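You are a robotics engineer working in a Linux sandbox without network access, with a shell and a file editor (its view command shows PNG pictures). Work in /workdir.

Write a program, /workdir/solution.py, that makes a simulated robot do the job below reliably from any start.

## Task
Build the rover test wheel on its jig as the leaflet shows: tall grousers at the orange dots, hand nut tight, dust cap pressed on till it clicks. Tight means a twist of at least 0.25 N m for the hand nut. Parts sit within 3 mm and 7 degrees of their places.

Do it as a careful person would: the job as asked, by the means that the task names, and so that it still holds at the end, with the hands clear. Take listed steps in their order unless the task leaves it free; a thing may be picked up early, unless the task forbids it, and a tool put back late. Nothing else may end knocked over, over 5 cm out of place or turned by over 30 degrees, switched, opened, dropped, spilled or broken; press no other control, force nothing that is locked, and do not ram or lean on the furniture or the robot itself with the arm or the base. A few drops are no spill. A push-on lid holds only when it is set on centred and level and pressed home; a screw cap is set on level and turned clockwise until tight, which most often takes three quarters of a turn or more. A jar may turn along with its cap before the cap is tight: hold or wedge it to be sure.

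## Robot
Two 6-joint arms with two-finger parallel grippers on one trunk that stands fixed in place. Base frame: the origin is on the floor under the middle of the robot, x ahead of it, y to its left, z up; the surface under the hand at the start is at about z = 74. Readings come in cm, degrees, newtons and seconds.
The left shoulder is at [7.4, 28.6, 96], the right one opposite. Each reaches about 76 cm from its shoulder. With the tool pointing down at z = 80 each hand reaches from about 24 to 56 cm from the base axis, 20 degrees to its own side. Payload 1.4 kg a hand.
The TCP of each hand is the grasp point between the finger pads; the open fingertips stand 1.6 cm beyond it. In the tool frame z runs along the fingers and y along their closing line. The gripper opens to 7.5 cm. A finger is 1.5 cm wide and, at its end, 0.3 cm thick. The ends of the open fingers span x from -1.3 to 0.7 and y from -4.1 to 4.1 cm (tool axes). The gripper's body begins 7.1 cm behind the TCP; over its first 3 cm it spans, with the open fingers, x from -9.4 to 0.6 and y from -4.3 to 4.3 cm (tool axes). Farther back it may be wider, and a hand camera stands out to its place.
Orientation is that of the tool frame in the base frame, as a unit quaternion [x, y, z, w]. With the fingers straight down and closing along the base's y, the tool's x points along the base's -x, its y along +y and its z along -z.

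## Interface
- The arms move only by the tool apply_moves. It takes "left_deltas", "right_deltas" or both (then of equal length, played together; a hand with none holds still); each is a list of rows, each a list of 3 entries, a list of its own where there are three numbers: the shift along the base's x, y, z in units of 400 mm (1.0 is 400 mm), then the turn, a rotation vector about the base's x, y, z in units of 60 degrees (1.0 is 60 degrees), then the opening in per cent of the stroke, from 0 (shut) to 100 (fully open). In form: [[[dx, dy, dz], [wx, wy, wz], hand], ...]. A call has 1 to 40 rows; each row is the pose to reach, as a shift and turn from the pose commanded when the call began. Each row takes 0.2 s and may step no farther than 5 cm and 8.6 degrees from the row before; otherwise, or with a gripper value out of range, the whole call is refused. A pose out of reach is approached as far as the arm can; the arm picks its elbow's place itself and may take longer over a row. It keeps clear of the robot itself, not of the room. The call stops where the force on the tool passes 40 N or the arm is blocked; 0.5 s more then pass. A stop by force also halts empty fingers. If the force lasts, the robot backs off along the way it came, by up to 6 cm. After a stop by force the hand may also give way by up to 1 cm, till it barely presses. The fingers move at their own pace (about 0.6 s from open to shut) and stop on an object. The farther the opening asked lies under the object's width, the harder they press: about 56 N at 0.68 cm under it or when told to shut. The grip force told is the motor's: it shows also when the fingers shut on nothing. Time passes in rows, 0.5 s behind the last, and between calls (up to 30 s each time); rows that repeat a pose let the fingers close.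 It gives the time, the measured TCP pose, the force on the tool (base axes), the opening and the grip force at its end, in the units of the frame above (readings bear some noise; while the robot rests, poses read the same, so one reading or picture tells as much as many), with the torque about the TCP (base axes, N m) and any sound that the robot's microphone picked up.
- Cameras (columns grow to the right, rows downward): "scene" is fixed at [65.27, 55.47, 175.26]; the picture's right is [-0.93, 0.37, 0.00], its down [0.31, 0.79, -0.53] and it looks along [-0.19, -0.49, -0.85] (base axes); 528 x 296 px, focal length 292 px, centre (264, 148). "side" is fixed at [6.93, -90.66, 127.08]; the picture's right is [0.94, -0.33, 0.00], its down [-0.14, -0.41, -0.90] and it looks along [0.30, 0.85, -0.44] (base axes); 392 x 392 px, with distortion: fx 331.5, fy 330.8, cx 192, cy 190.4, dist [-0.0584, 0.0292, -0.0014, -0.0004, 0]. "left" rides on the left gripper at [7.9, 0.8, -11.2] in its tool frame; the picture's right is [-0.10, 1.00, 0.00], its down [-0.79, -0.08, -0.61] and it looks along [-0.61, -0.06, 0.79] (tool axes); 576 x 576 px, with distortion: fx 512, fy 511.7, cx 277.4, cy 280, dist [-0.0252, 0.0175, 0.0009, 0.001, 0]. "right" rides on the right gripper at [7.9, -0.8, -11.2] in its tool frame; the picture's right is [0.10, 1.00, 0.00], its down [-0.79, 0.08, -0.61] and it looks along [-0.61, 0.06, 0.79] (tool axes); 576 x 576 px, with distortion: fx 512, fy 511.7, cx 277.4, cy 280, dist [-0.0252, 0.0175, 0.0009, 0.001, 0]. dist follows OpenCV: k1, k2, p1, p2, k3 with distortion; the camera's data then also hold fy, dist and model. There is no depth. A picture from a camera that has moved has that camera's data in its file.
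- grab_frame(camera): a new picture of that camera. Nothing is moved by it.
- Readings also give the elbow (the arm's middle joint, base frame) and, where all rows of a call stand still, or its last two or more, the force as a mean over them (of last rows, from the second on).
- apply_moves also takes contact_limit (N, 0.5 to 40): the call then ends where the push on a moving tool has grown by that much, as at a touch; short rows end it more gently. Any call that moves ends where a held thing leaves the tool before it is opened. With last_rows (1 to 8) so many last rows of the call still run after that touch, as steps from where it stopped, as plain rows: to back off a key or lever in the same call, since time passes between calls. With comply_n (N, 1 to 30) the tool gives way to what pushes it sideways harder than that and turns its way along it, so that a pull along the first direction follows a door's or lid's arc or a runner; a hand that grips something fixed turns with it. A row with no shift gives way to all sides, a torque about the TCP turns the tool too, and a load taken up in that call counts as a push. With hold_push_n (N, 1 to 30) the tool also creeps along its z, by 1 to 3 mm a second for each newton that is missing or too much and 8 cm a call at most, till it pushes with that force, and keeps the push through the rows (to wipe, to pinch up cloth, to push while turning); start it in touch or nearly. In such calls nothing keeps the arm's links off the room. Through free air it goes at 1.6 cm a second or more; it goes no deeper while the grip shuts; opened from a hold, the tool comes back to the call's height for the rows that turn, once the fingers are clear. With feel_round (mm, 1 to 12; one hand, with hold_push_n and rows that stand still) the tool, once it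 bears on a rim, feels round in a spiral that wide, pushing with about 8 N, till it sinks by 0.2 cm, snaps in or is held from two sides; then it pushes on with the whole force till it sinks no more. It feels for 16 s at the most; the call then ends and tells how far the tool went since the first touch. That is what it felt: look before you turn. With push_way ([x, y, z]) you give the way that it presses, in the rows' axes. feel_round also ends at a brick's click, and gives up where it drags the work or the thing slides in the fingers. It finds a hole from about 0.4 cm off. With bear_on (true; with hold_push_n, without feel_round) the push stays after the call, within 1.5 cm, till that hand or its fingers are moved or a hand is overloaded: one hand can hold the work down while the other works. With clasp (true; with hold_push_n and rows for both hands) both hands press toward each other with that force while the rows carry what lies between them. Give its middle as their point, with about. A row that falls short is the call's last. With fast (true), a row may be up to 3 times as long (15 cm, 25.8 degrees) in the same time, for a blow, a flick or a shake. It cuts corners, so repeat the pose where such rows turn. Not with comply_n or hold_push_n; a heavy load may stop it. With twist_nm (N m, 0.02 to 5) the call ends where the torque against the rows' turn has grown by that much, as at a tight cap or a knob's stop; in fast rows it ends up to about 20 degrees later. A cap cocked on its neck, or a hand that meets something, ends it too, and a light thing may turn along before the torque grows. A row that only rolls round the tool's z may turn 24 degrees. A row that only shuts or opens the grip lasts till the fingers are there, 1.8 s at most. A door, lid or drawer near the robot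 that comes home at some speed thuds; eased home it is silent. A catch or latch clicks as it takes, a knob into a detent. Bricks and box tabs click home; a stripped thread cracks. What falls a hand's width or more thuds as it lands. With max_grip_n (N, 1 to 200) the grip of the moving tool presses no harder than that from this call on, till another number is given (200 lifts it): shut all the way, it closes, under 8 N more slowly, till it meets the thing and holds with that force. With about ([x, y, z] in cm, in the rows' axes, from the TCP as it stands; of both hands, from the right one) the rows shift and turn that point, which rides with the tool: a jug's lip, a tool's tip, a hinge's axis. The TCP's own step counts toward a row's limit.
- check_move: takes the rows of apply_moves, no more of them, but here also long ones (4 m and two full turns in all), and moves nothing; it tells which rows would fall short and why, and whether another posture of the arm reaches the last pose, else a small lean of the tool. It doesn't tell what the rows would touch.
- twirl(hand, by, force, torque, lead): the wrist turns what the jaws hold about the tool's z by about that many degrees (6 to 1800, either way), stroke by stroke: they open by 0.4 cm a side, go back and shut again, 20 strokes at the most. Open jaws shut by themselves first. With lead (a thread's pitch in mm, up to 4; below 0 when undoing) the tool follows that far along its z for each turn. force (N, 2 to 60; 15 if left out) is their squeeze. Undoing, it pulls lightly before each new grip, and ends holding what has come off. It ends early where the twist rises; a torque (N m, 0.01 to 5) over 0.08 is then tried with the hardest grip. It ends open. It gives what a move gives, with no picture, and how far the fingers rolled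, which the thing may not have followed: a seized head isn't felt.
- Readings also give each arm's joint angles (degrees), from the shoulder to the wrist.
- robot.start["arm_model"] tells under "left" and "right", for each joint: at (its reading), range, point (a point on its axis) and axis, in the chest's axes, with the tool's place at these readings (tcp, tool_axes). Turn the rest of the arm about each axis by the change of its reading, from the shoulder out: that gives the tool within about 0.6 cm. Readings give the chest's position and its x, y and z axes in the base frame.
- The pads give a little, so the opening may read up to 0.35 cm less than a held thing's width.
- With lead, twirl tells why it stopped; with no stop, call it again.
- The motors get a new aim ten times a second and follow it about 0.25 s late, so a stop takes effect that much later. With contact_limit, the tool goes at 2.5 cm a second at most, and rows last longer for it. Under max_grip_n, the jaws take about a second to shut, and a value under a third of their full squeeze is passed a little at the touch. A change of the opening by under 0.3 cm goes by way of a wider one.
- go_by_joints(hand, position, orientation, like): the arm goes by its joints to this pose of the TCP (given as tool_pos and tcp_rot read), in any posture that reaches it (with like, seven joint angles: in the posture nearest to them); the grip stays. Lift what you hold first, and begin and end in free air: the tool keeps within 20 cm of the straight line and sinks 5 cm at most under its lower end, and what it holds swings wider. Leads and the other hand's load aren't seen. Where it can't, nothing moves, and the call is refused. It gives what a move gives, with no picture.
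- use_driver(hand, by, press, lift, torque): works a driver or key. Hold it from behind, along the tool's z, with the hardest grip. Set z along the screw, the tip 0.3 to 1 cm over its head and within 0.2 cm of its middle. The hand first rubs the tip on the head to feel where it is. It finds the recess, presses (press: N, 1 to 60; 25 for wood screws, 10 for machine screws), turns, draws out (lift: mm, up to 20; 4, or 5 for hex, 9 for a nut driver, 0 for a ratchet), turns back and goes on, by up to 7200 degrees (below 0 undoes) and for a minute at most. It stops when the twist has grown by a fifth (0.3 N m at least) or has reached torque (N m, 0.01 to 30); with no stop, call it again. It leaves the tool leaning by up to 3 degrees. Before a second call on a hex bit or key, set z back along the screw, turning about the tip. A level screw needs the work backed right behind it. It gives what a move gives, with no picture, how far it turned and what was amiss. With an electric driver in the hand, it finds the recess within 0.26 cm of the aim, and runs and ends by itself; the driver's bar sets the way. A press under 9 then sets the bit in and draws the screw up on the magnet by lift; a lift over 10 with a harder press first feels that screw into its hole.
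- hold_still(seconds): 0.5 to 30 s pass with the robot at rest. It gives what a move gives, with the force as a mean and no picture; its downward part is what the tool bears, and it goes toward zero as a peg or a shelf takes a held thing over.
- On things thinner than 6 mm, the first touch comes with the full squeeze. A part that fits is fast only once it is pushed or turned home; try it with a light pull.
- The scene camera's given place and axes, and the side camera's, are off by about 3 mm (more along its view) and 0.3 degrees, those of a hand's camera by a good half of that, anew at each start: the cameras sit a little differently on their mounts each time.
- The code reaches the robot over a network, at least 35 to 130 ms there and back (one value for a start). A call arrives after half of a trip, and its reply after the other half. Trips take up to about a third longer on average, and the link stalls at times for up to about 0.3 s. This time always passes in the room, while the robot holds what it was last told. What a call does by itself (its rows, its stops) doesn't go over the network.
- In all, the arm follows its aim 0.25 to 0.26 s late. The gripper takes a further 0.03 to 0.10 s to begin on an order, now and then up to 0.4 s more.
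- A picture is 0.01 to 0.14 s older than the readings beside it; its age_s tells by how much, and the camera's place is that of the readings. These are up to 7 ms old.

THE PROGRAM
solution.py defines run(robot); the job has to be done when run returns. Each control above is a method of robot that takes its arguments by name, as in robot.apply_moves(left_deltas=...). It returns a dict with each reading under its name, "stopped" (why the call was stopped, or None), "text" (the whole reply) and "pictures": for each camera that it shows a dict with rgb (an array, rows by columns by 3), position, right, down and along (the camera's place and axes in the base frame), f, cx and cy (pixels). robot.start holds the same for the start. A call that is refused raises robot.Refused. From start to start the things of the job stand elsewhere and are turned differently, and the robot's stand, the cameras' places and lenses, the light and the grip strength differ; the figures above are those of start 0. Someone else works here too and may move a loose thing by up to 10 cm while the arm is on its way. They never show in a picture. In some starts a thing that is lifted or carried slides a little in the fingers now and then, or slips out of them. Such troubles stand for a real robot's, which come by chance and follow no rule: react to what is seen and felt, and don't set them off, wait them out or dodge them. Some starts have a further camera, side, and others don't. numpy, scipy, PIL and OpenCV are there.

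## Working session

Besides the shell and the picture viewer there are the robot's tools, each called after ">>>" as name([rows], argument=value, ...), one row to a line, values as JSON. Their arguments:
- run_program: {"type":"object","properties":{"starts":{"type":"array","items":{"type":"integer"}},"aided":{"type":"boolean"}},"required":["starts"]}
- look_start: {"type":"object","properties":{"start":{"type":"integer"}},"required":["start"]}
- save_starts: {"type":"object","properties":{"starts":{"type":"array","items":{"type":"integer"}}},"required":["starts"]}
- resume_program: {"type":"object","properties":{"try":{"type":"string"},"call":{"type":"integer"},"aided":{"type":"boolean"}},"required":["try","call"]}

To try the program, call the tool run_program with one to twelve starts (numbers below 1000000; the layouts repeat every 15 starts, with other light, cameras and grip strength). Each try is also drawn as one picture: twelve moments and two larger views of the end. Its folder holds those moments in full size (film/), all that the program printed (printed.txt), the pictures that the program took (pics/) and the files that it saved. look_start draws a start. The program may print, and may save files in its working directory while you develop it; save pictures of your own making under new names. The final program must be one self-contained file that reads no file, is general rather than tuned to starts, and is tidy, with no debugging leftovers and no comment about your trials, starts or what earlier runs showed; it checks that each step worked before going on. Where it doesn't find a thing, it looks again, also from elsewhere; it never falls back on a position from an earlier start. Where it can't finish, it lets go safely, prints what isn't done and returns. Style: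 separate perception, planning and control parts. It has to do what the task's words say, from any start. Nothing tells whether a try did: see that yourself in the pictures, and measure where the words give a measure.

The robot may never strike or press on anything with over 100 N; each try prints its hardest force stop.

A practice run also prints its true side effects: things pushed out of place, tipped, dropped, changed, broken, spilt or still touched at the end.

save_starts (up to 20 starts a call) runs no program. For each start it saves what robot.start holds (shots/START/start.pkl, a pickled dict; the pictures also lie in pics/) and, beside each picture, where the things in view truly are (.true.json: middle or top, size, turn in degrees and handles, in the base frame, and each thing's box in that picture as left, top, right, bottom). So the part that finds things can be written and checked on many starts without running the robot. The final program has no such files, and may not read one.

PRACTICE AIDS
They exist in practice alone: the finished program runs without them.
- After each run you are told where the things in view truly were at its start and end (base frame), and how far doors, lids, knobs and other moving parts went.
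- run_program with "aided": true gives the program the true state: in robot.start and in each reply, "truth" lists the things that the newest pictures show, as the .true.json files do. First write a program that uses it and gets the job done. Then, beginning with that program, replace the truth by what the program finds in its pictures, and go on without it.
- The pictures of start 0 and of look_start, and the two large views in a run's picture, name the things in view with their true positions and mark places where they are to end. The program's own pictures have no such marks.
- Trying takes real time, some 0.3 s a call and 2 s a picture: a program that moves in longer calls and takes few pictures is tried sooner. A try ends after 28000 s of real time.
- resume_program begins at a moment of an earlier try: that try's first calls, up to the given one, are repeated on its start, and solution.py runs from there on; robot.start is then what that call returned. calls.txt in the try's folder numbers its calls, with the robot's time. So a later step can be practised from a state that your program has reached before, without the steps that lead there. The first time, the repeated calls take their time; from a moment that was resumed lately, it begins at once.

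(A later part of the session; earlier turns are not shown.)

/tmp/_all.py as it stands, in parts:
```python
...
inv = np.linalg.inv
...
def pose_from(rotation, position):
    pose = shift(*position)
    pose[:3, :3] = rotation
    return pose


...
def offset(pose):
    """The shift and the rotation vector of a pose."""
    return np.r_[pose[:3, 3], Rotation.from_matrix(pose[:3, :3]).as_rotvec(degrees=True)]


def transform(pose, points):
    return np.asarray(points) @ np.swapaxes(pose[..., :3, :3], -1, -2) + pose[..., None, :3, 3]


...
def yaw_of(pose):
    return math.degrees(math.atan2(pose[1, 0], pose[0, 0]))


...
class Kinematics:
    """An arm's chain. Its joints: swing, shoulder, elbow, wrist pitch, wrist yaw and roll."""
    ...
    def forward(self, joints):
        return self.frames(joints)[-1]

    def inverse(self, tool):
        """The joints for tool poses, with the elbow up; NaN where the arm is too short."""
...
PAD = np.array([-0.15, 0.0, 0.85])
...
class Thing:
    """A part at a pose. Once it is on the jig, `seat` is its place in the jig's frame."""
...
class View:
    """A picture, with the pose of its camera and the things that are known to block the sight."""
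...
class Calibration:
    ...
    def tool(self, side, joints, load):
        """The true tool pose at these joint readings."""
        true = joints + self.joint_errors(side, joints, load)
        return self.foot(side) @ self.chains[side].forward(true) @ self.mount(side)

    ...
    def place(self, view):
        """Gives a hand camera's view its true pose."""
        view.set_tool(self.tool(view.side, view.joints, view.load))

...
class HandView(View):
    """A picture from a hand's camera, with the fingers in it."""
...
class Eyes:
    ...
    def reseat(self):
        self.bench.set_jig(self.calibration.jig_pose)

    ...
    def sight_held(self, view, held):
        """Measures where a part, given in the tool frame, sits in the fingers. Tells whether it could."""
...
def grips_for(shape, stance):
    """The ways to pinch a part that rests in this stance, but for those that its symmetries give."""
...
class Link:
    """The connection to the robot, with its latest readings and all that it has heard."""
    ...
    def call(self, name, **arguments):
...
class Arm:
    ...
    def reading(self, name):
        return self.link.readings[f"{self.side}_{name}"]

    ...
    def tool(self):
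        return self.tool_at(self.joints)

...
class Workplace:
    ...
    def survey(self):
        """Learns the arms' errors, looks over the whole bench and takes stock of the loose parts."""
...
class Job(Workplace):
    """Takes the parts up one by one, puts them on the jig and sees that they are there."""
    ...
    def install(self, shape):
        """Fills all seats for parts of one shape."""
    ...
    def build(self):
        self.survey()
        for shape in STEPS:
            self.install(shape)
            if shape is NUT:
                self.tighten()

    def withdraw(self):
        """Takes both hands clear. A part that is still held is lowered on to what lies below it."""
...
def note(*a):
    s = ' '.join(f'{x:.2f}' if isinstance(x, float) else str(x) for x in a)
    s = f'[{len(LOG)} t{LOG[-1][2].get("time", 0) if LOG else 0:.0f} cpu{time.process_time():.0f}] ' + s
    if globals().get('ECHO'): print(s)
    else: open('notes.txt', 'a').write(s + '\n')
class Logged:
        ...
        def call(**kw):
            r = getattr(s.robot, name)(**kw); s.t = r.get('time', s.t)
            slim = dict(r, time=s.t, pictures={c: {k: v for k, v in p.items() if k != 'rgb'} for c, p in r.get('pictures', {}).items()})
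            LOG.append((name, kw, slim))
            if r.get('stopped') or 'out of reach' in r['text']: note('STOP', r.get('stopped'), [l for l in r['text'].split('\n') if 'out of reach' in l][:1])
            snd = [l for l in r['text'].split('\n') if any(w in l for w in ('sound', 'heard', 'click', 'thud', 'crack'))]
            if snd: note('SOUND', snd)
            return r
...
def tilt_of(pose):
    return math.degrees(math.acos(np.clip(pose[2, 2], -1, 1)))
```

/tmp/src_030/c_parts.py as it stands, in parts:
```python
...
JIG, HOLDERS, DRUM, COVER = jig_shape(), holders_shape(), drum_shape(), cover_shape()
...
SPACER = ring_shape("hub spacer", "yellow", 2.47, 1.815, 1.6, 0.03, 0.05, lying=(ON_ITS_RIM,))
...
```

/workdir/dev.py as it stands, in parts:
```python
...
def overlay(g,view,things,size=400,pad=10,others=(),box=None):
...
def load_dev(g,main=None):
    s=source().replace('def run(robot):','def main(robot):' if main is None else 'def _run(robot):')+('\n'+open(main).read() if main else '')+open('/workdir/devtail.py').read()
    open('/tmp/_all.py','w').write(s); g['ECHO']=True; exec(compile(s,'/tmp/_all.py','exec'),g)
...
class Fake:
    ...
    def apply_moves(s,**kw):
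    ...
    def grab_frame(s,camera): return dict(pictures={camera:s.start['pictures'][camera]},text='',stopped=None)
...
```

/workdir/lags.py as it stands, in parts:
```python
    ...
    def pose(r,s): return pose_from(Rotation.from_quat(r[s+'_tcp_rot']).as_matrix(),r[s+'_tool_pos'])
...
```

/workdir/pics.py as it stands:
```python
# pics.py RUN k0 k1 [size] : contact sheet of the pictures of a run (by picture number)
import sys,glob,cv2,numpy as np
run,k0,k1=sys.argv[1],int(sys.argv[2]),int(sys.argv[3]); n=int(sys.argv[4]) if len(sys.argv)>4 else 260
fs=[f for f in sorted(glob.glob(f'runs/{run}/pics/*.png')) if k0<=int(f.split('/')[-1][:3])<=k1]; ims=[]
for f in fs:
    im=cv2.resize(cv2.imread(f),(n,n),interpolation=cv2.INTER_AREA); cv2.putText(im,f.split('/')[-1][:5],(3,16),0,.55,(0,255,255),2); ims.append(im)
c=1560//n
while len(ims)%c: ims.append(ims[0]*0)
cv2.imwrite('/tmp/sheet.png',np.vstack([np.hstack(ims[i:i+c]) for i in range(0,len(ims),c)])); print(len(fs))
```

```bash
cd /workdir && cat > m_drum.py <<'E'
_ch = Job.check_held
def ch(job, arm, grip):
    T = [t for t in job.link.readings.get('truth') or [] if t['name'] == 'wheel drum']
    note('before look', arm.opening, 'tilt', tilt_of(grip.pose), 'tool', arm.tool[:3, 3], 'F', arm.reading('ft_force'))
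    try:
        return _ch(job, arm, grip)
    finally:
        T = [t for t in job.link.readings.get('truth') or [] if t['name'] == 'wheel drum']
        if T and arm.held: note('drum truly', T[0]['centre'], T[0]['yaw'], T[0]['tilt'], 'mine', transform(arm.tool @ arm.held.pose, [DRUM.middle])[0], yaw_of(arm.tool @ arm.held.pose), tilt_of(arm.tool @ arm.held.pose))
Job.check_held = ch
def main(robot):
    job = Job(robot)
    try:
        job.survey(); job.install(SPACER); job.install(DRUM)
    except Trouble as t: print(t)
    job.withdraw()
E
python -c "import dev; dev.build('m_drum.py')"; cat src/c_parts.py | sed -n 1,264p
```

```text
# ======================================================================================
# Models: the parts
# ======================================================================================

TABLE_Z, MAT_Z = 74.0, 75.0


class Shape:
    """What a kind of part looks like and how much room it takes.

    Each edge is a pair: the picture feature that is higher on the edge's left, and points
    along the edge. A small part is also known by its outline, in its colour if it has one.
    """

    def __init__(self, name, solids, edges=(), outline=None, period=0.0, lying=(), weight=0.0, bore=None):
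        self.name, self.solids, self.edges = name, solids, list(edges)
        self.outline, self.colour = outline, None if outline == "any" else outline
        self.period, self.weight, self.bore = period, weight, bore
        self.corners = np.vstack([solid.corners for solid in solids])
        self.low, self.high = self.corners.min(0), self.corners.max(0)
        self.middle = (self.low + self.high) / 2
        self.radius = norm(self.corners - self.middle, axis=1).max()
        if period == 360:
            self.symmetries = turn(X, [0, 180])
        else:
            self.symmetries = turn(Z, np.arange(0, 360, period or 15))
        self.stances = [shift(z=-transform(pose, self.corners)[:, 2].min()) @ pose
                        for pose in (np.eye(4), *lying)]

    def stance_of(self, pose):
        """The number of the stance that is nearest to the pose."""
        ups = (pose @ self.symmetries)[:, 2, :3]
        return int(np.argmax([(ups @ stance[2, :3]).max() for stance in self.stances]))

    def rests(self, stance, step):
        """The poses, turn by turn, in which the part rests in a stance with its middle over the origin."""
        rest = self.stances[stance]
        rest = shift(*-transform(rest, [self.middle])[0, :2]) @ rest
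        return turn(Z, np.arange(0, 360 if abs(rest[Z, Z]) < 0.9 else max(self.period, 1), step)) @ rest

    def turned_like(self, pose, like):
        """Of the poses in which the part looks as it does at this one, the nearest to another."""
        if not self.period:
            return pose @ turn(Z, yaw_of(inv(pose) @ like))
        return max(pose @ self.symmetries, key=lambda twin: np.trace(like[:3, :3].T @ twin[:3, :3]))

    def distance(self, points):
        return np.min([solid.distance(points) for solid in self.solids], axis=0)

    def hides(self, points, eye, margin):
        return np.any([solid.hides(points, eye, margin) for solid in self.solids], axis=0)


def pentagon_edges(apothem, z, count):
    half = apothem * math.tan(36 * RAD)
    return around(5, line((apothem, -half, z), (apothem, half, z), count))


def pentagon(apothem, z):
    return apothem / math.cos(36 * RAD), z


def hole(edge):
    return edge * (1, 1, 1, -1, -1, -1)


def hoop(inner, outer, low, high, count):
    sector = Convex([(r * math.cos(a), r * math.sin(a), z) for r in (inner, outer)
                     for a in (0, 2 * math.pi / count) for z in (low, high)])
    return [sector.moved(turn(Z, 360 * k / count)) for k in range(count)]


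def spokes(half_width, low, high, first):
    spoke = box((2.0, 7.7), (-half_width, half_width), (low, high))
    return [spoke.moved(turn(Z, first + 72 * k)) for k in range(5)]


def spoke_edges(half_width, z, first):
    sides = np.vstack([line((2.7, -half_width, z), (6.9, -half_width, z), 9),
                       line((6.9, half_width, z), (2.7, half_width, z), 9)])
    return around(5, moved_edge(turn(Z, first), sides))


DISC_TOP, COLLAR_TOP, SHAFT_TOP, STUD_TOP = 1.2, 4.0, 9.96, 13.8
DRUM_HEIGHT, DRUM_HUB = 6.0, 3.0
GROUSER_HALF, HEAD_THICKNESS, HEAD_WIDTH, BLADE_WIDTH = 2.775, 0.35, 1.4, 0.4


def jig_shape():
    rim, apothem, shoulder = 8.0, 1.39, SHAFT_TOP - 0.39
    corner = pentagon(apothem, 0)[0] * np.array([math.cos(36 * RAD), math.sin(36 * RAD)])
    solids = [prism([(rim, 0), (rim, DISC_TOP)], 48), prism([(2.5, DISC_TOP), (2.5, COLLAR_TOP)]),
              prism([pentagon(apothem, COLLAR_TOP), pentagon(apothem, shoulder), pentagon(1.23, SHAFT_TOP)], 5),
              prism([(0.5, SHAFT_TOP), (0.5, STUD_TOP)], 12)]
    edges = [("any", arc(rim, DISC_TOP, 90)),
             ("bright", around(5, moved_edge(shift(x=6.2), arc(0.495, DISC_TOP + 0.24, 10)))),
             ("bright", arc(2.5, COLLAR_TOP, 40)),
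             ("any", around(5, line((*corner, COLLAR_TOP), (*corner, shoulder), 8))),
             ("any", pentagon_edges(1.23, SHAFT_TOP, 5)), ("any", arc(0.4, STUD_TOP, 10))]
    return Shape("jig", solids, edges, period=72)


def holders_shape():
    """The row of slotted blocks on the mat, in the jig's frame."""
    near, far, half, z = -16.6, -14.4, 1.1, 1.37
    side = [(far, half), (near, half), (near, 0.3), (-15.3, 0.3), (-15.3, 0.8), (-14.7, 0.8)]
    top = side + [(x, -y) for x, y in side[::-1]]
    foot = [((far, half), (near, half)), ((near, half), (near, 0.3))]
    foot += [((a[0], -a[1]), (b[0], -b[1])) for a, b in foot]
    edge = np.vstack([line((*a, level), (*b, level), round(2.4 * math.dist(a, b)))
                      for level, pairs in ((z, zip(top, top[1:] + top[:1])), (0, foot)) for a, b in pairs])
    places = [shift(y=sign * (10 + 5.5 * k)) for sign in (1, -1) for k in range(5)]
    return Shape("holders", [box((near, far), (-half, half), (0, z)).moved(place) for place in places],
                 [("any", np.vstack([moved_edge(place, edge) for place in places]))])


def drum_shape():
    outer, inner, z = 8.73, 7.6, DRUM_HEIGHT
    slot = [(outer, -0.25), (8.4, -0.25), (8.4, -0.75), (7.9, -0.75), (7.9, 0.75), (8.4, 0.75), (8.4, 0.25),
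            (outer, 0.25)]
    slot_edges = [line((*a, z), (*b, z), n) for a, b, n in zip(slot, slot[1:], (1, 2, 2, 6, 2, 2, 1))]
    necks = [line((outer, -0.25, 0.6), (outer, -0.25, z), 5), line((outer, 0.25, z), (outer, 0.25, 0.6), 5)]
    solids = (hoop(inner + 0.1, outer, 0, z, 20) + spokes(0.7, z - 1, z, 0)
              + [prism([(2.48, z - DRUM_HUB), (2.48, z)])])
    edges = [("bright", around(10, *slot_edges, arc(outer, z, 10, 4, 32))), ("bright", spoke_edges(0.7, z, 0)),
             ("bright", around(5, arc(2.48, z, 3, 25, 47), line((-inner, -1, z), (-inner, 1, z), 5))),
             ("bright", hole(pentagon_edges(1.43, z, 5))), ("any", around(10, *necks)),
             ("warm", around(5, moved_edge(shift(x=6.8), arc(0.51, z, 12))))]
    return Shape("wheel drum", solids, edges, period=72, weight=0.43)


def cover_shape():
    solids = hoop(7.55, 9.0, 0, 0.4, 20) + spokes(0.58, 0, 0.4, 36) + [prism([(2.38, 0), (2.38, 1.6)])]
    edges = [("any", arc(9.0, 0.4, 100)), ("any", around(5, arc(7.5, 0.4, 12, 26, -26))),
             ("any", spoke_edges(0.58, 0.4, 36)), ("any", arc(2.38, 1.6, 30)),
             ("any", hole(pentagon_edges(1.435, 1.6, 5)))]
    return Shape("wheel cover", solids, edges, period=72, weight=0.07)


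def grouser_shape(name, length, colour):
    """A T-section: the back of its head is the plane x = 0, and its blade points along x."""
    def bar(back, front, width):
        ends = ((GROUSER_HALF, 0.1), (GROUSER_HALF - 0.16, 0.0))
        return Convex([(x, y * (width / 2 - cut), sign * z) for z, cut in ends for sign in (1, -1)
                       for x in (back + cut, front - cut) for y in (1, -1)])

    lean = math.degrees(math.atan2((HEAD_WIDTH - BLADE_WIDTH) / 2, length - HEAD_THICKNESS))
    solids = [bar(0, HEAD_THICKNESS, HEAD_WIDTH), bar(0.1, length, BLADE_WIDTH)]
    return Shape(name, solids, outline=colour, period=360, weight=0.01,
                 lying=(turn(Y, -90), turn(Y, lean) @ turn(X, 90)))


ON_ITS_RIM, UPSIDE_DOWN = turn(Y, 90), turn(Y, 180)


def ring_shape(name, outline, radius, bore, height, chamfer, weight, boss=0.0, lying=()):
    """A turned part with chamfered rims. Up to the height of its boss it is only half as wide."""
    solids = [prism([(radius - chamfer, boss), (radius, boss + chamfer),
                     (radius, height - chamfer), (radius - chamfer, height)], 40)]
    solids += [prism([(radius / 2, 0), (radius / 2, boss)], 12)] if boss else []
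    edges = [("any", arc(radius - chamfer, height, round(24 * radius))),
             ("bright", hole(arc(bore, height, round(16 + 12 * bore))))]
    edges += [("bright", arc(bore, 0.0, 24))] if boss else []
    return Shape(name, solids, edges, outline, lying=lying, weight=weight, bore=polygon(bore, height, 24))


def cap_shape():
    """A short tube under a shallow dome."""
    radius, eaves = 1.0, 1.4
    solids = [prism([(radius - 0.03, 0), (radius, 0.03), (radius, eaves), (0.8, 1.57), (0.48, 1.7)], 40)]
    edges = [("any", arc(radius, eaves, 30))]
    return Shape("dust cap", solids, edges, "yellow", lying=(ON_ITS_RIM, UPSIDE_DOWN), weight=0.005)


JIG, HOLDERS, DRUM, COVER = jig_shape(), holders_shape(), drum_shape(), cover_shape()
TALL = grouser_shape("tall grouser", 3.0, "orange")
SHORT = grouser_shape("short grouser", 2.1, "blue")
SPACER = ring_shape("hub spacer", "yellow", 2.47, 1.815, 1.6, 0.03, 0.05, lying=(ON_ITS_RIM,))
WASHER = ring_shape("washer", "any", 1.9, 0.68, 0.6, 0.045, 0.03)
NUT = ring_shape("hand nut", "red", 1.97, 0.53, 1.9, 0.035, 0.03, boss=0.55, lying=(ON_ITS_RIM, UPSIDE_DOWN))
CAP = cap_shape()
DOT = prism([(0.9, DRUM_HEIGHT - 0.1), (0.9, DRUM_HEIGHT)], 12)
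DOTS = Shape("orange dots", [DOT.moved(turn(Z, 72 * k) @ shift(6.8)) for k in range(5)])
GROUSERS = (TALL, SHORT)
# The wide parts, and the heights of the faces on which a fallen part may come to rest.
PERCHES = {JIG: DISC_TOP, DRUM: DRUM_HEIGHT, COVER: 0.4}
WASHER_POST, WHEEL_RADIUS = 1.0, 11.0

# Heights of the parts' feet over the jig's foot when the wheel is built.
SPACER_Z = COLLAR_TOP
DRUM_Z = SPACER_Z + SPACER.high[Z] + DRUM_HUB - DRUM_HEIGHT
COVER_Z = DRUM_Z + DRUM_HEIGHT
WASHER_Z = COVER_Z + COVER.high[Z]
NUT_Z = WASHER_Z + WASHER.high[Z]
CAP_Z = STUD_TOP - 0.9
THREAD_LENGTH, THREAD_PITCH = 0.85, 0.15
# A part that is measured to stand less than this over its seat is home.
SEATED = 0.35


def fingertips_shape():
    """The ends of the open fingers, in the tool frame, with the edges that the hand's camera sees."""
    y = STROKE / 2
    outline = [(0.7, y + 0.66, -1.25), (0.7, y + 0.24, 1.5), (0.55, y + 0.22, 1.66), (0.55, y + 0.02, 1.66),
               (-0.5, y, 1.66), (-1.85, y, 0.06), (-2.95, y, -1.25)]
    edge = np.vstack([line(a, b, n) for a, b, n in zip(outline, outline[1:], (20, 0, 5, 8, 10, 8))])
    edges = [("dark", edge), ("dark", hole(edge * (1, -1, 1, 1, -1, 1)))]
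    return Shape("fingertips", [box((-1, 0), (-1, 1), (-6, -5))], edges)


FINGERTIPS = fingertips_shape()
FINGERS = {sign: Shape("finger", solids) for sign, solids in FINGER_SOLIDS.items()}


class Seat:
    """A part's place in the jig's frame, and the way there from above.

    Over that place, `entry` is the height at which the part meets its guide, `clear` the height at
    which it may move sideways, and `drops` are the heights at which it may be let go. `play` is how
    far off it may be aimed.
    """

    def __init__(self, shape, pose, entry, clear, drops, play):
        self.shape, self.pose, self.play = shape, pose, play
        self.entry, self.clear, self.drops = entry, clear, drops


def axle_seat(shape, foot, entry, drops):
    return Seat(shape, shift(z=foot), entry - foot, STUD_TOP + 0.7 - foot, drops, 0.08 if entry == STUD_TOP else 0.2)


def slot_seat(shape, angle):
    pose = turn(Z, angle) @ shift(7.975, 0, DRUM_Z + 0.4 + GROUSER_HALF)
    return Seat(shape, pose, DRUM_HEIGHT - 0.4, DRUM_HEIGHT + 0.3, (2.4,), 0.08)


# The leaflet's steps. The drum's orange dots are on its spokes, which lie at multiples of 72 degrees.
STEPS = {SPACER: [axle_seat(SPACER, SPACER_Z, SHAFT_TOP, (0.1, 1.0, 2.0, 3.0))],
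         DRUM: [axle_seat(DRUM, DRUM_Z, SHAFT_TOP + DRUM_HUB - DRUM_HEIGHT, (0.0,))],
         TALL: [slot_seat(TALL, 72 * k) for k in range(5)],
         SHORT: [slot_seat(SHORT, 72 * k + 36) for k in range(5)],
         COVER: [axle_seat(COVER, COVER_Z, SHAFT_TOP, (0.0,))],
         WASHER: [axle_seat(WASHER, WASHER_Z, STUD_TOP, (0.8,))],
         NUT: [axle_seat(NUT, NUT_Z, STUD_TOP, (THREAD_LENGTH + 0.2,))],
         CAP: [axle_seat(CAP, CAP_Z, STUD_TOP, (0.2,))]}


class Thing:
    """A part at a pose. Once it is on the jig, `seat` is its place in the jig's frame."""

    def __init__(self, shape, pose, seat=None):
        self.shape, self.pose, self.seat = shape, pose, seat

    @property
    def middle(self):
        return transform(self.pose, [self.shape.middle])[0]

    def resembles(self, other):
        """Whether the other is a part of the same shape at about the same pose."""
        if other.shape is not self.shape or norm(other.middle - self.middle) > 2:
            return False
        return norm(offset(inv(other.pose) @ self.shape.turned_like(self.pose, other.pose))[3:]) < 12
```

>>> run_program(starts=[161], aided=true)

```text
start 161: the program ran to its end; ended at 243 s after 97 calls; force stops 0; side effects: none; picture: runs/031_start161/film.png
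truly, at the start (base frame, cm): hub spacer middle [61.9, 19.0, 75.8], turned -169.0 degrees; wheel drum middle [57.0, 37.7, 78.0], turned -90.0 degrees; tall grouser middle [48.0, 17.3, 77.8], turned -129.0 degrees; short grouser middle [39.9, 0.9, 77.8], turned -142.0 degrees; tall grouser middle [34.6, 19.2, 77.8], turned -30.0 degrees; short grouser middle [37.1, -11.7, 77.8], turned 73.0 degrees; tall grouser middle [40.8, 26.6, 77.8], turned -30.0 degrees; short grouser middle [36.6, -16.9, 77.8], turned 16.0 degrees; tall grouser middle [36.5, 29.4, 77.8], turned -117.0 degrees; short grouser middle [32.6, -23.1, 76.8], turned -164.0 degrees; tall grouser middle [42.2, 45.9, 77.8], turned 90.0 degrees; short grouser middle [32.0, -27.6, 76.8], turned -78.0 degrees; wheel cover middle [56.7, -40.7, 75.8], turned -147.0 degrees; thick washer middle [63.0, -15.3, 76.3], turned -90.0 degrees; hand nut middle [54.5, -15.3, 75.9], turned 90.0 degrees; dust cap middle [51.5, 21.2, 75.8], turned 90.0 degrees
truly, at the end (base frame, cm): hub spacer middle [55.5, 3.3, 79.8], turned -156.0 degrees; wheel drum middle [55.5, 3.2, 80.6], turned -162.0 degrees; tall grouser middle [48.0, 17.3, 77.8], turned -129.0 degrees; short grouser middle [39.9, 0.9, 77.8], turned -142.0 degrees; tall grouser middle [34.6, 19.2, 77.8], turned -30.0 degrees; short grouser middle [37.1, -11.7, 77.8], turned 73.0 degrees; tall grouser middle [40.8, 26.6, 77.8], turned -30.0 degrees; short grouser middle [36.6, -16.9, 77.8], turned 16.0 degrees; tall grouser middle [36.5, 29.4, 77.8], turned -117.0 degrees; short grouser middle [32.6, -23.1, 76.8], turned -164.0 degrees; tall grouser middle [42.2, 45.9, 77.8], turned 90.0 degrees; short grouser middle [32.0, -27.6, 76.8], turned -78.0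 degrees; wheel cover middle [56.7, -40.7, 75.8], turned -147.0 degrees; thick washer middle [63.0, -15.3, 76.3], turned -90.0 degrees; hand nut middle [54.5, -15.3, 75.9], turned 90.0 degrees; dust cap middle [51.5, 21.2, 75.8], turned 90.0 degrees
```

```bash
cd /workdir && grep -v "surprise\|  jig\|holders" runs/031_start161/notes.txt | cut -c1-260; cut -c1-60 runs/031_start161/calls.txt | tail -32 | tr '\n' ';'
```

```text
[50 t130 cpu58] survey []
[50 t130 cpu58] snap 50
[52 t164 cpu59] pick left hub spacer [62.13 19.24 75.76] change [ 0.21 -0.   -0.17  0.09  0.39  0.  ] cost 1.15 seat
[55 t171 cpu59]  miss [-0.07 -0.04 -0.06] width 4.90 4.92
[56 t172 cpu59] before look 2.00 tilt 150.00 tool [61.95 19.27 81.34] F [-10.6, 2.0, -0.3]
[57 t172 cpu59] drum truly [57.0, 37.7, 78.0] -90.00 0 mine [62.5  19.08 82.52] -17.37 0.89
[57 t172 cpu59] TROUBLE the hub spacer has slipped out of the fingers
[61 t179 cpu60] search []
[61 t179 cpu60] snap 61
[63 t183 cpu61] pick left hub spacer [61.48 19.65 75.77] change [ 0.3   0.   -0.11  0.22  0.59  0.  ] cost 1.32 seat
[66 t190 cpu61]  miss [ 0.07 -0.1   0.06] width 4.87 4.92
[67 t191 cpu61] before look 4.87 tilt 150.00 tool [60.72 19.83 80.66] F [-8.0, 0.9, -0.8]
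[68 t191 cpu61]   held 0.95 196.00 [ 0.18  0.   -0.13  0.45 -0.18 -0.21]
[68 t191 cpu61] drum truly [57.0, 37.7, 78.0] -90.00 0 mine [61.4  19.64 81.52] -14.44 0.82
[69 t195 cpu61] before look 4.87 tilt 150.00 tool [54.91  3.45 92.37] F [3.1, -1.8, 0.6]
[70 t195 cpu61]   held 0.92 191.00 [ 0.    0.   -0.01  0.04 -0.   -0.22]
[70 t195 cpu61] drum truly [57.0, 37.7, 78.0] -90.00 0 mine [55.62  3.44 93.22] -0.17 0.72
[70 t195 cpu61]   wheel 0.87 47.00 60
[70 t195 cpu61]   TRUE-mine [-0.26  0.14 -0.22] z 90.80 tilt 1 cam [ 0.87 -0.05 -0.49]
[70 t195 cpu61]   err [-0.05  0.06  0.72  0.21  0.69 -0.16]
[71 t197 cpu61]  lower 6.76 [ 0.1   0.07 -0.83  0.66  0.31  0.03]
[72 t199 cpu61]  lower 4.76 [ 0.12 -0.01 -0.   -0.09 -0.21  0.22]
[73 t201 cpu61]  lower 2.00 [ 0.13  0.01  0.62 -0.19 -0.68  0.19]
[76 t203 cpu61]   wheel 0.89 50.00 20
[76 t203 cpu62]   seated hub spacer (0.08, 16.0, array([-0.  , -0.06,  5.2 , -0.13, -0.59, -0.11]))
[78 t207 cpu62]   wheel 0.96 134.00 20
[78 t207 cpu62]   seated hub spacer (0.82, 90.0, array([-0.08,  0.09,  0.06, -0.56, -1.05,  0.26]))
[78 t207 cpu62]  STANDING 0.06
[78 t207 cpu62] snap 78
[80 t212 cpu63] pick left wheel drum [57.18 38.05 77.98] change [ 0.03  0.06 -0.01  0.02 -0.11  0.06] cost 0.27 seat
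[83 t219 cpu63]  miss [ 0.1  -0.22  0.06] width 1.39 1.40
[84 t220 cpu63] before look 1.39 tilt 157.50 tool [53.08 35.08 85.26] F [2.6, 0.2, -7.4]
[85 t220 cpu63]   held 0.91 302.00 [-0.06  0.   -0.03 -0.24  0.06 -0.3 ]
[85 t220 cpu63] drum truly [57.2, 37.7, 82.0] -90.00 1 mine [57.29 38.05 82.11] -144.43 0.71
[86 t225 cpu64] before look 1.39 tilt 157.50 tool [51.51  6.3  96.24] F [1.6, -1.5, -3.3]
[87 t225 cpu64]   held 0.85 287.00 [ 0.31  0.01 -0.26  0.17 -3.07  0.18]
[87 t225 cpu64] drum truly [55.3, 3.2, 92.6] -162.00 3 mine [55.55  3.38 92.81] 144.08 3.18
[87 t225 cpu64]   wheel 0.00 0.00 60
[87 t225 cpu64]   TRUE-mine [ 0.12  0.07 -0.21] z 92.60 tilt 3 cam [-0.84  0.04 -0.54]
[87 t225 cpu64]   err [ 0.21  0.04  0.31 -0.1  -3.18  0.08]
[88 t228 cpu64] before look 1.39 tilt 157.50 tool [51.46  6.51 95.63] F [3.0, -3.0, -3.3]
[89 t228 cpu64]   held 0.88 297.00 [-0.   -0.   -0.    0.01  0.01  0.01]
[89 t228 cpu64] drum truly [55.5, 3.2, 92.3] -162.00 0 mine [55.66  3.47 92.48] 144.06 0.13
[89 t228 cpu64]   wheel 0.00 0.00 60
[89 t228 cpu64]   TRUE-mine [-0.01  0.09 -0.18] z 92.30 tilt 0 cam [-0.87  0.04 -0.5 ]
[89 t228 cpu64]   err [ 0.01 -0.1  -0.02 -0.11  0.06  0.07]
[90 t230 cpu64]  lower 5.16 [-0.02 -0.14  0.27 -0.22  0.26 -0.03]
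[91 t232 cpu64]  lower 3.16 [ 0.   -0.03 -0.   -0.09  0.19 -0.05]
[92 t233 cpu64]  lower -0.40 [-0.02  0.    0.31  0.01  0.24 -0.07]
[96 t237 cpu64]   wheel 0.87 318.00 20
[96 t237 cpu65]   seated wheel drum (0.89, 324.0, array([ 0.  , -0.  , -0.  , -0.01, -0.01, -0.  ]))
[96 t237 cpu65]  STANDING -0.00
66 190.0 s apply_moves;67 191.2 s apply_moves;68 191.3 s grab_frame;69 195.4 s apply_moves;70 195.5 s grab_frame;71 197.3 s apply_moves;72 199.1 s apply_moves;73 200.7 s apply_moves;74 201.7 s apply_moves;75 203.3 s apply_moves;76 203.4 s grab_frame;77 207.2 s apply_moves;78 207.3 s grab_frame;79 211.9 s apply_moves;80 212.0 s grab_frame;81 214.2 s apply_moves;82 217.7 s apply_moves;83 218.7 s apply_moves;84 219.9 s apply_moves;85 220.0 s grab_frame;86 224.8 s apply_moves;87 224.8 s grab_frame;88 227.6 s apply_moves;89 227.7 s grab_frame;90 229.8 s apply_moves;91 231.7 s apply_moves;92 233.3 s apply_moves;93 234.3 s apply_moves;94 235.3 s apply_moves;95 237.0 s apply_moves;96 237.1 s grab_frame;97 242.7 s apply_moves;
```

```bash
cd /workdir && cat > d161.py <<'E'
import dev,pickle,json,cv2
dev.load_dev(globals())
start,log=pickle.load(open('runs/031_start161/log.pkl','rb')); S=pickle.load(open('runs/031_start161/snaps.pkl','rb'))
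snap=S[max(S)]
class R:
    Refused=Exception
R.start=start
job=Job(R); c,b=job.calibration,job.bench
c.state,c.covariance,c.seen_at=snap['cal']; job.eyes.reseat()
arm=job.arms[0]; cam0=arm.camera.copy(); arm.camera=snap['arms'][0][3]
print('jig',b.jig.pose[:3,3],yaw_of(b.jig.pose))
ims=[]
for k in (90,96,103,108,115,121,123):
    p=json.load(open(f'runs/030_start161/pics/{k:03d}_left.json')); p['rgb']=cv2.imread(f'runs/030_start161/pics/{k:03d}_left.png')[:,:,::-1].copy()
    j=arm.chain.inverse(View(p).pose@inv(cam0))
    load=(np.array([0,0,3.]),4.2) if k>120 else (PAD,0)
    v=HandView(p,'left',j,arm.camera,1.39 if k>120 else 7.5,load); c.place(v)
    print(k,'joints',j,'tool',v.tool[:3,3],'tilt',180-tilt_of(v.tool),'z axis',v.tool[:3,2])
    if k>120:
        best=None
        for g in grips_for(DRUM,0)[:6]:
            h=Thing(DRUM,inv(g.pose)); ECHO=False
            f=job.eyes.sight_held(v,h); ECHO=True
            if f and (best is None or f.count*f.support>best[0].count*best[0].support): best=f,g,h
            print('   ',180-tilt_of(g.pose),f and (round(f.support,2),f.count,offset(g.pose@h.pose)))
        f,g,h=best; P=v.tool@h.pose
        print('  drum',P[:3,3],yaw_of(P),tilt_of(P)); ims.append(dev.overlay(globals(),v,[Thing(DRUM,P)],700,box=(288,288,288)))
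cv2.imwrite('/tmp/sheet.png',np.hstack(ims))
E
python d161.py; rm -f notes.txt
```

```text
jig [55.61  3.39 75.  ] -0.003370775439116871
90 joints [  3.96  26.14   3.39  33.21  10.17 -31.66] tool [51.2  33.45 88.4 ] tilt 23.008219343873094 z axis [ 0.32  0.23 -0.92]
96 joints [  6.44  30.99   0.47  26.48   8.48 -29.17] tool [54.62 35.35 86.95] tilt 26.4547912359742 z axis [ 0.39  0.22 -0.9 ]
103 joints [ 25.05  25.82   8.87  29.06 -31.31  53.77] tool [49.41 42.65 87.16] tilt 34.36939023599331 z axis [ 0.46 -0.33 -0.83]
108 joints [ 24.72  26.26  14.51   9.38 -41.91  48.62] tool [53.84 41.01 87.45] tilt 49.541322451268144 z axis [ 0.64 -0.41 -0.65]
115 joints [ 26.64  27.5    6.18  32.38 -32.95  57.98] tool [49.32 43.56 87.19] tilt 34.702271312545264 z axis [ 0.45 -0.35 -0.82]
121 joints [ 25.79  29.31  13.19  14.77 -40.92  52.84] tool [52.12 41.68 84.88] tilt 44.91594882002681 z axis [ 0.57 -0.42 -0.71]
    59.999999999999986 None
    52.499999999999986 (0.75, 289.0, array([-0.72,  0.02,  0.69,  0.22,  7.54, -0.06]))
    45.0 (0.75, 291.0, array([-0.06,  0.02,  0.03,  0.23,  0.04, -0.04]))
    37.5 (0.75, 292.0, array([ 0.68,  0.02, -0.56,  0.23, -7.46, -0.02]))
    30.0 None
    22.5 (0.75, 291.0, array([  2.35,   0.02,  -1.48,   0.23, -22.46,  -0.  ]))
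  drum [56.49 38.41 79.01] 142.68015597405557 0.4750832783180032
123 joints [-44.11  55.16 -57.95  72.97  42.49 -77.86] tool [51.61 -0.56 95.16] tilt 45.381274505886324 z axis [ 0.59  0.4  -0.7 ]
    59.999999999999986 (0.75, 291.0, array([-1.28,  0.02,  1.41,  0.22, 14.98, -0.02]))
    52.499999999999986 (0.75, 292.0, array([-0.71,  0.02,  0.68,  0.23,  7.47, -0.01]))
    45.0 (0.75, 292.0, array([-0.05,  0.02,  0.02,  0.23, -0.03,  0.01]))
    37.5 (0.75, 291.0, array([ 0.69,  0.02, -0.57,  0.22, -7.53,  0.02]))
    30.0 (0.75, 289.0, array([  1.5 ,   0.02,  -1.07,   0.22, -15.02,   0.02]))
    22.5 (0.75, 292.0, array([  2.37,   0.02,  -1.48,   0.22, -22.53,   0.05]))
  drum [56.18  2.48 89.33] -144.00568405679013 2.24677852608623
```

View /tmp/sheet.png

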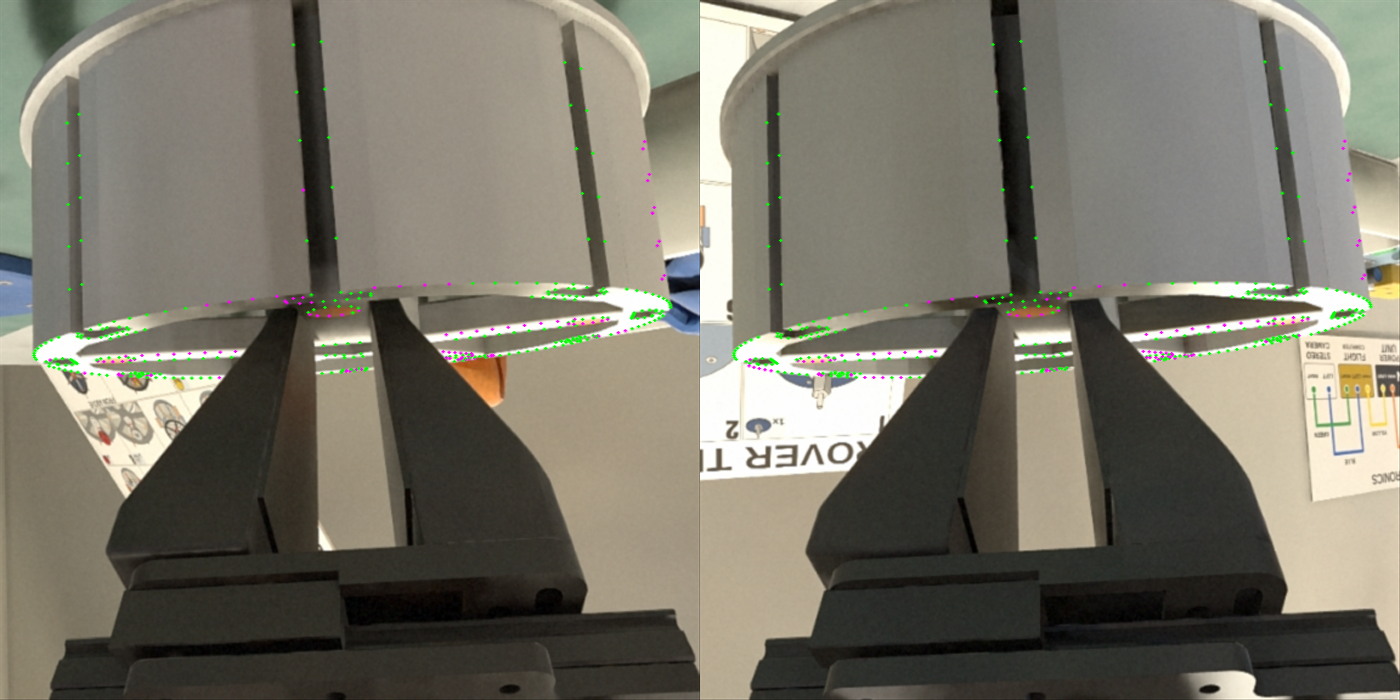

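```bash
cd /workdir && cat > solution.py <<'E'
import numpy as np
def show(r):
    print({k:r[k] for k in ('left_tool_pos','left_tcp_rot','left_ft_force','left_ft_torque','left_grip_width','left_joint angles')}, r.get('stopped'))
def drum(r):
    print([ (t['centre'],t['yaw'],t['tilt']) for t in r.get('truth') or [] if t['name']=='wheel drum'])
def run(robot):
    print(robot.start.get('text')); show(robot.start)
    for c in ('side','scene','left'):
        drum(robot.grab_frame(camera=c))
    for k in range(6):
        r=robot.apply_moves(left_deltas=[[[0,0,0.4/40],[0,0,0],0],[[0,0,0.8/40],[0,0,0],0]]); show(r)
        drum(robot.grab_frame(camera='side'))
E
```

```text
(no output)
```

>>> resume_program(try="030_start161", call=99, aided=true)

```text
start 161: the program ran to its end; ended at 263 s after 15 calls; force stops 7, the hardest at 40 N; side effects: wheel drum is still touched; picture: runs/032_start161/film.png
truly, at the start (base frame, cm): hub spacer middle [61.9, 19.0, 75.8], turned -169.0 degrees; wheel drum middle [57.0, 37.7, 78.0], turned -90.0 degrees; tall grouser middle [48.0, 17.3, 77.8], turned -129.0 degrees; short grouser middle [39.9, 0.9, 77.8], turned -142.0 degrees; tall grouser middle [34.6, 19.2, 77.8], turned -30.0 degrees; short grouser middle [37.1, -11.7, 77.8], turned 73.0 degrees; tall grouser middle [40.8, 26.6, 77.8], turned -30.0 degrees; short grouser middle [36.6, -16.9, 77.8], turned 16.0 degrees; tall grouser middle [36.5, 29.4, 77.8], turned -117.0 degrees; short grouser middle [32.6, -23.1, 76.8], turned -164.0 degrees; tall grouser middle [42.2, 45.9, 77.8], turned 90.0 degrees; short grouser middle [32.0, -27.6, 76.8], turned -78.0 degrees; wheel cover middle [56.7, -40.7, 75.8], turned -147.0 degrees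; thick washer middle [63.0, -15.3, 76.3], turned -90.0 degrees; hand nut middle [54.5, -15.3, 75.9], turned 90.0 degrees; dust cap middle [51.5, 21.2, 75.8], turned 90.0 degrees
truly, at the end (base frame, cm): wheel drum middle [55.2, 1.3, 88.9], turned -20.0 degrees; short grouser middle [39.9, 0.9, 77.8], turned -142.0 degrees; tall grouser middle [34.6, 19.2, 77.8], turned -30.0 degrees; short grouser middle [37.1, -11.7, 77.8], turned 73.0 degrees; tall grouser middle [40.8, 26.6, 77.8], turned -30.0 degrees; short grouser middle [36.6, -16.9, 77.8], turned 16.0 degrees; tall grouser middle [36.5, 29.4, 77.8], turned -117.0 degrees; short grouser middle [32.6, -23.1, 76.8], turned -164.0 degrees; tall grouser middle [42.2, 45.9, 77.8], turned 90.0 degrees; short grouser middle [32.0, -27.6, 76.8], turned -78.0 degrees; wheel cover middle [56.7, -40.7, 75.8], turned -147.0 degrees; thick washer middle [63.0, -15.3, 76.3], turned -90.0 degrees; hand nut middle [54.5, -15.3, 75.9], turned 90.0 degrees; dust cap middle [51.5, 21.2, 75.8], turned 90.0 degrees; wheel jig middle [55.5, 3.2, 81.9], turned -90.0 degrees; wheel kit board middle [51.0, 3.2, 75.2], turned -90.0 degrees
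, 'left_grip_width': 1.39, 'left_joint angles': [44.4, 58.5, 0.0, 30.3, 70.2, 129.9, 77.8]} stopped in row 2 (left hand): the force on the tool passed its limit at 40 N (the readings are from after the stop); the commanded pose is now the measured one
[([55.5, 1.6, 88.9], -19.0, 4)]
{'left_tool_pos': [51.41, -4.16, 94.59], 'left_tcp_rot': [-0.324, 0.868, 0.01, 0.377], 'left_ft_force': [4.1, -4.9, -2.2], 'left_ft_torque': [0.12, -0.01, 0.05], 'left_grip_width': 1.39, 'left_joint angles': [44.4, 58.5, 0.0, 30.3, 69.9, 129.7, 77.5]} stopped in row 2 (left hand): the force on the tool passed its limit at 40 N (the readings are from after the stop); the commanded pose is now the measured one
[([55.4, 1.5, 88.9], -19.0, 4)]
{'left_tool_pos': [51.31, -4.13, 94.36], 'left_tcp_rot': [-0.321, 0.869, 0.014, 0.377], 'left_ft_force': [1.5, -2.6, 0.5], 'left_ft_torque': [0.11, 0.0, 0.05], 'left_grip_width': 1.39, 'left_joint angles': [44.5, 58.5, 0.0, 30.9, 69.7, 130.0, 77.4]} stopped in row 2 (left hand): the force on the tool passed its limit at 40 N (the readings are from after the stop); the commanded pose is now the measured one
[([55.4, 1.5, 88.9], -19.0, 3)]
{'left_tool_pos': [51.35, -4.28, 94.73], 'left_tcp_rot': [-0.321, 0.868, 0.01, 0.379], 'left_ft_force': [0.1, -1.7, 0.4], 'left_ft_torque': [0.12, -0.02, 0.08], 'left_grip_width': 1.39, 'left_joint angles': [44.6, 58.4, 0.0, 30.4, 69.6, 130.1, 77.1]} stopped in row 2 (left hand): the force on the tool passed its limit at 40 N (the readings are from after the stop); the commanded pose is now the measured one
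[([55.3, 1.5, 88.9], -20.0, 3)]
{'left_tool_pos': [51.12, -4.23, 94.29], 'left_tcp_rot': [-0.316, 0.871, 0.015, 0.376], 'left_ft_force': [8.0, -9.6, 4.1], 'left_ft_torque': [0.2, 0.04, 0.08], 'left_grip_width': 1.39, 'left_joint angles': [44.7, 58.5, 0.0, 30.9, 69.8, 130.0, 77.0]} stopped in row 2 (left hand): the force on the tool passed its limit at 40 N (the readings are from after the stop); the commanded pose is now the measured one
[([55.3, 1.4, 88.9], -20.0, 3)]
{'left_tool_pos': [50.84, -4.14, 93.81], 'left_tcp_rot': [-0.313, 0.874, 0.022, 0.372], 'left_ft_force': [-6.9, 8.0, -5.2], 'left_ft_torque': [0.25, -0.01, 0.04], 'left_grip_width': 1.39, 'left_joint angles': [44.8, 58.4, 0.0, 31.9, 69.8, 129.8, 76.9]} stopped in row 2 (left hand): the force on the tool passed its limit at 40 N (the readings are from after the stop); the commanded pose is now the measured one
[([55.2, 1.3, 88.9], -20.0, 3)]
```

```bash
cd /workdir && cp /tmp/solution_030_clean.py solution.py; head -c 2600 runs/032_start161/printed.txt; ls runs/032_start161/pics | tr '\n' ' '; python pics.py 032_start161 0 999 520
```

```text
time: 254.3
left_tool_pos: [51.62, -4.21, 95.47]
left_tcp_rot: [-0.33, 0.864, -0.003, 0.379]
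left_ft_force: [9.3, -10.3, -0.1]
left_ft_torque: [0.0, 0.19, 0.03]
left_grip_width: 1.39
left_grip_force: 57.1
left_joint angles: [44.1, 57.2, 0.0, 31.1, 68.9, 129.3, 77.7]
left_elbow: [23.41, 13.21, 110.31]
right_tool_pos: [33.58, -39.95, 103.98]
right_tcp_rot: [0.17, 0.977, -0.021, 0.13]
right_ft_force: [-0.2, 0.2, 0.5]
right_ft_torque: [0.0, 0.0, 0.05]
right_grip_width: 7.51
right_grip_force: 0.0
right_joint angles: [-19.9, 1.8, 0.0, 88.3, 74.8, 89.8, -0.1]
right_elbow: [8.69, -31.0, 122.41]
left joints allow a turn about the tool's z of: [0.0, -40.0]
chest position: [0.0, 0.0, 96.01]
chest axes: [[1.0, 0.0, 0.0], [0.0, 1.0, 0.0], [0.0, 0.0, 1.0]]
stops so far: 1, the hardest at 40 N
stopped in row 6 (left hand): the force on the tool passed its limit at 40 N (the readings are from after the stop); the commanded pose is now the measured one
{'left_tool_pos': [51.62, -4.21, 95.47], 'left_tcp_rot': [-0.33, 0.864, -0.003, 0.379], 'left_ft_force': [9.3, -10.3, -0.1], 'left_ft_torque': [0.0, 0.19, 0.03], 'left_grip_width': 1.39, 'left_joint angles': [44.1, 57.2, 0.0, 31.1, 68.9, 129.3, 77.7]} stopped in row 6 (left hand): the force on the tool passed its limit at 40 N (the readings are from after the stop); the commanded pose is now the measured one
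[([55.8, 1.2, 89.0], -19.0, 5)]
[([55.7, 1.4, 89.0], -19.0, 5)]
[([55.6, 1.4, 89.0], -19.0, 5)]
{'left_tool_pos': [51.34, -4.07, 94.55], 'left_tcp_rot': [-0.325, 0.867, 0.013, 0.377], 'left_ft_force': [8.6, -10.8, 2.8], 'left_ft_torque': [0.17, 0.05, 0.0], 'left_grip_width': 1.39, 'left_joint angles': [44.4, 58.5, 0.0, 30.3, 70.2, 129.9, 77.8]} stopped in row 2 (left hand): the force on the tool passed its limit at 40 N (the readings are from after the stop); the commanded pose is now the measured one
[([55.5, 1.6, 88.9], -19.0, 4)]
{'left_tool_pos': [51.41, -4.16, 94.59], 'left_tcp_rot': [-0.324, 0.868, 0.01, 0.377], 'left_ft_force': [4.1, -4.9, -2.2], 'left_ft_torque': [0.12, -0.01, 0.05], 'left_grip_width': 1.39, 'left_joint angles': [44.4, 58.5, 0.0, 30.3, 69.9, 129.7, 77.5]} stopped in row 2 (left hand): the force on the tool passed its limit at 40 N (the readings are from after the stop); the commanded pose is now the measured one
[([55.4, 1.5, 88.9], -19.0, 4)]
{'left_tool_pos': [51.31, -4.13, 94.36], 'left_tcp_rot': [-0.321, 0.869, 0.014, 0.377], 'left_ft_force': [1.5, -2.6, 0.5], 'left_ft_torque': [0.11, 0.0, 0.05], 'left_grip_width': 1.39, 'left_joint angles': [44.5, 58.5, 0.0, 30.9, 69.7, 130.0, 77.4]} stopp126_side.json 126_side.png 127_scene.json 127_scene.png 128_left.json 128_left.png 130_side.json 130_side.png 132_side.json 132_side.png 134_side.json 134_side.png 136_side.json 136_side.png 138_side.json 138_side.png 140_side.json 140_side.png 9
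```

View /workdir/runs/032_start161/film.png

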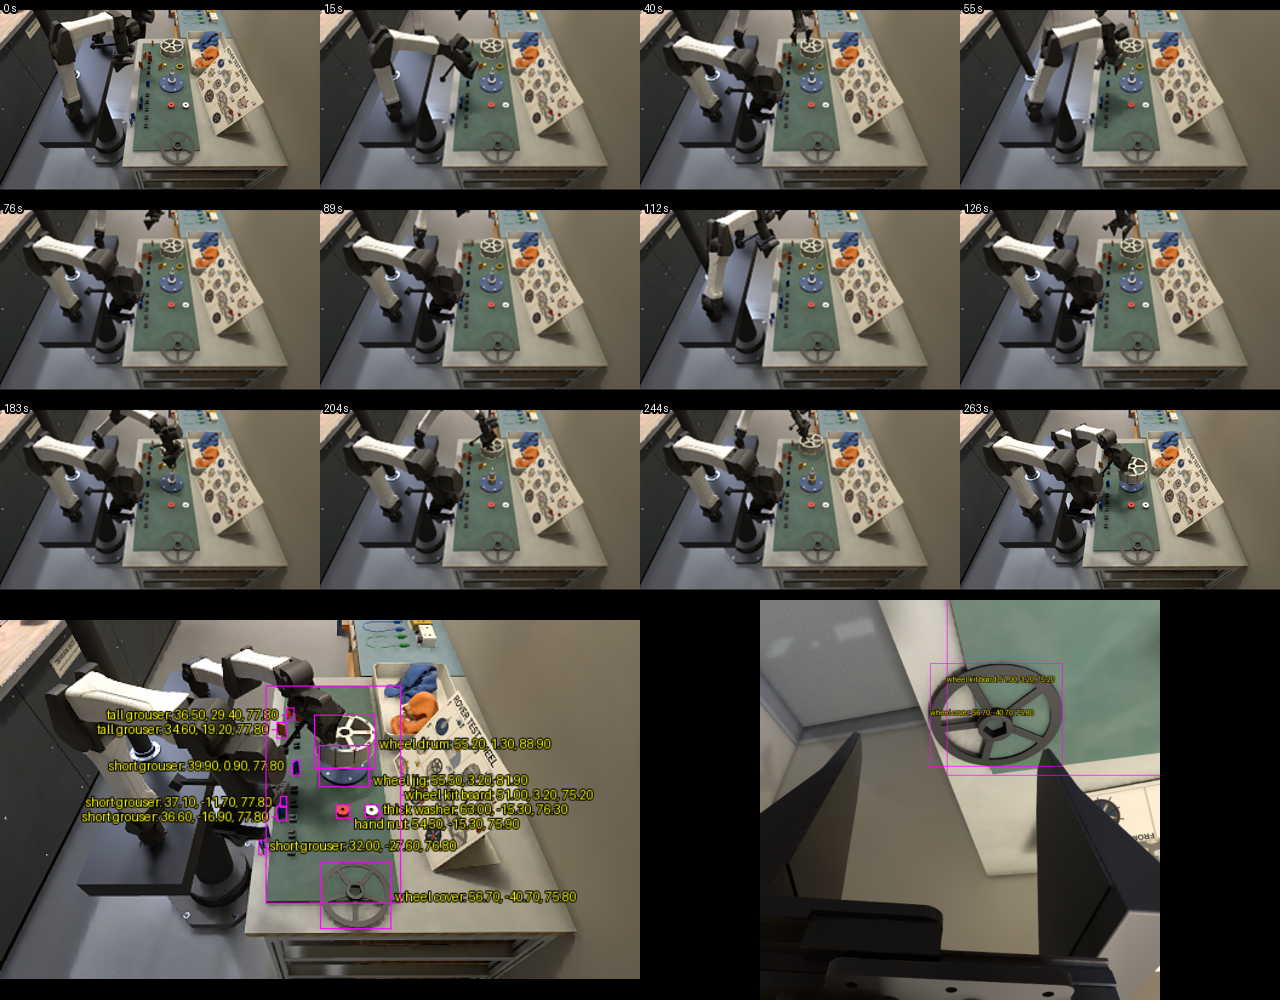

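```bash
cd /workdir && cat > m_esc.py <<'E'
def main(robot):
    link = Link(robot); chain = Kinematics('left', robot.start)
    def now(): return chain.inverse(pose_from(Rotation.from_quat(link.readings['left_tcp_rot']).as_matrix(), link.readings['left_tool_pos']))
    cmd = [now()]
    def send(name, J):
        start, poses = chain.forward(cmd[0]), chain.forward(np.array(J))
        turns = Rotation.from_matrix(poses[:, :3, :3] @ start[:3, :3].T).as_rotvec(degrees=True)
        r = link.call('apply_moves', left_deltas=[[((p - start)[:3, 3] / 40).tolist(), (s / 60).tolist(), 0] for p, s in zip(poses, turns)])
        cmd[0] = now() if r['stopped'] else J[-1]
        print(name, now(), r['left_tool_pos'], r['left_ft_force'], (r['stopped'] or '')[:18])
        return r['stopped']
    for name, d, n in (('still', (0,0,0,0,0,0), 3), ('sh slow', (0, -5, 0, 0, 0, 0), 25), ('el+ slow', (0, -2.5, 5, -2.5, 0, 0), 25), ('el- slow', (0, 2.5, -5, 2.5, 0, 0), 25),
                       ('sh fast', (0, -3, 0, 0, 0, 0), 3), ('sh fast back', (0, 3, 0, 0, 0, 0), 3), ('el+ fast', (0, -4, 8, -4, 0, 0), 3), ('el- fast', (0, 4, -8, 4, 0, 0), 3),
                       ('wrist fast', (0, 0, 0, -8, 0, 0), 3), ('wrist back', (0, 0, 0, 8, 0, 0), 3)):
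        send(name, list(cmd[0] + np.linspace(0, 1, n + 1)[1:, None] * d))
E
python -c "import dev; dev.build('m_esc.py')"
```

```text
(no output)
```

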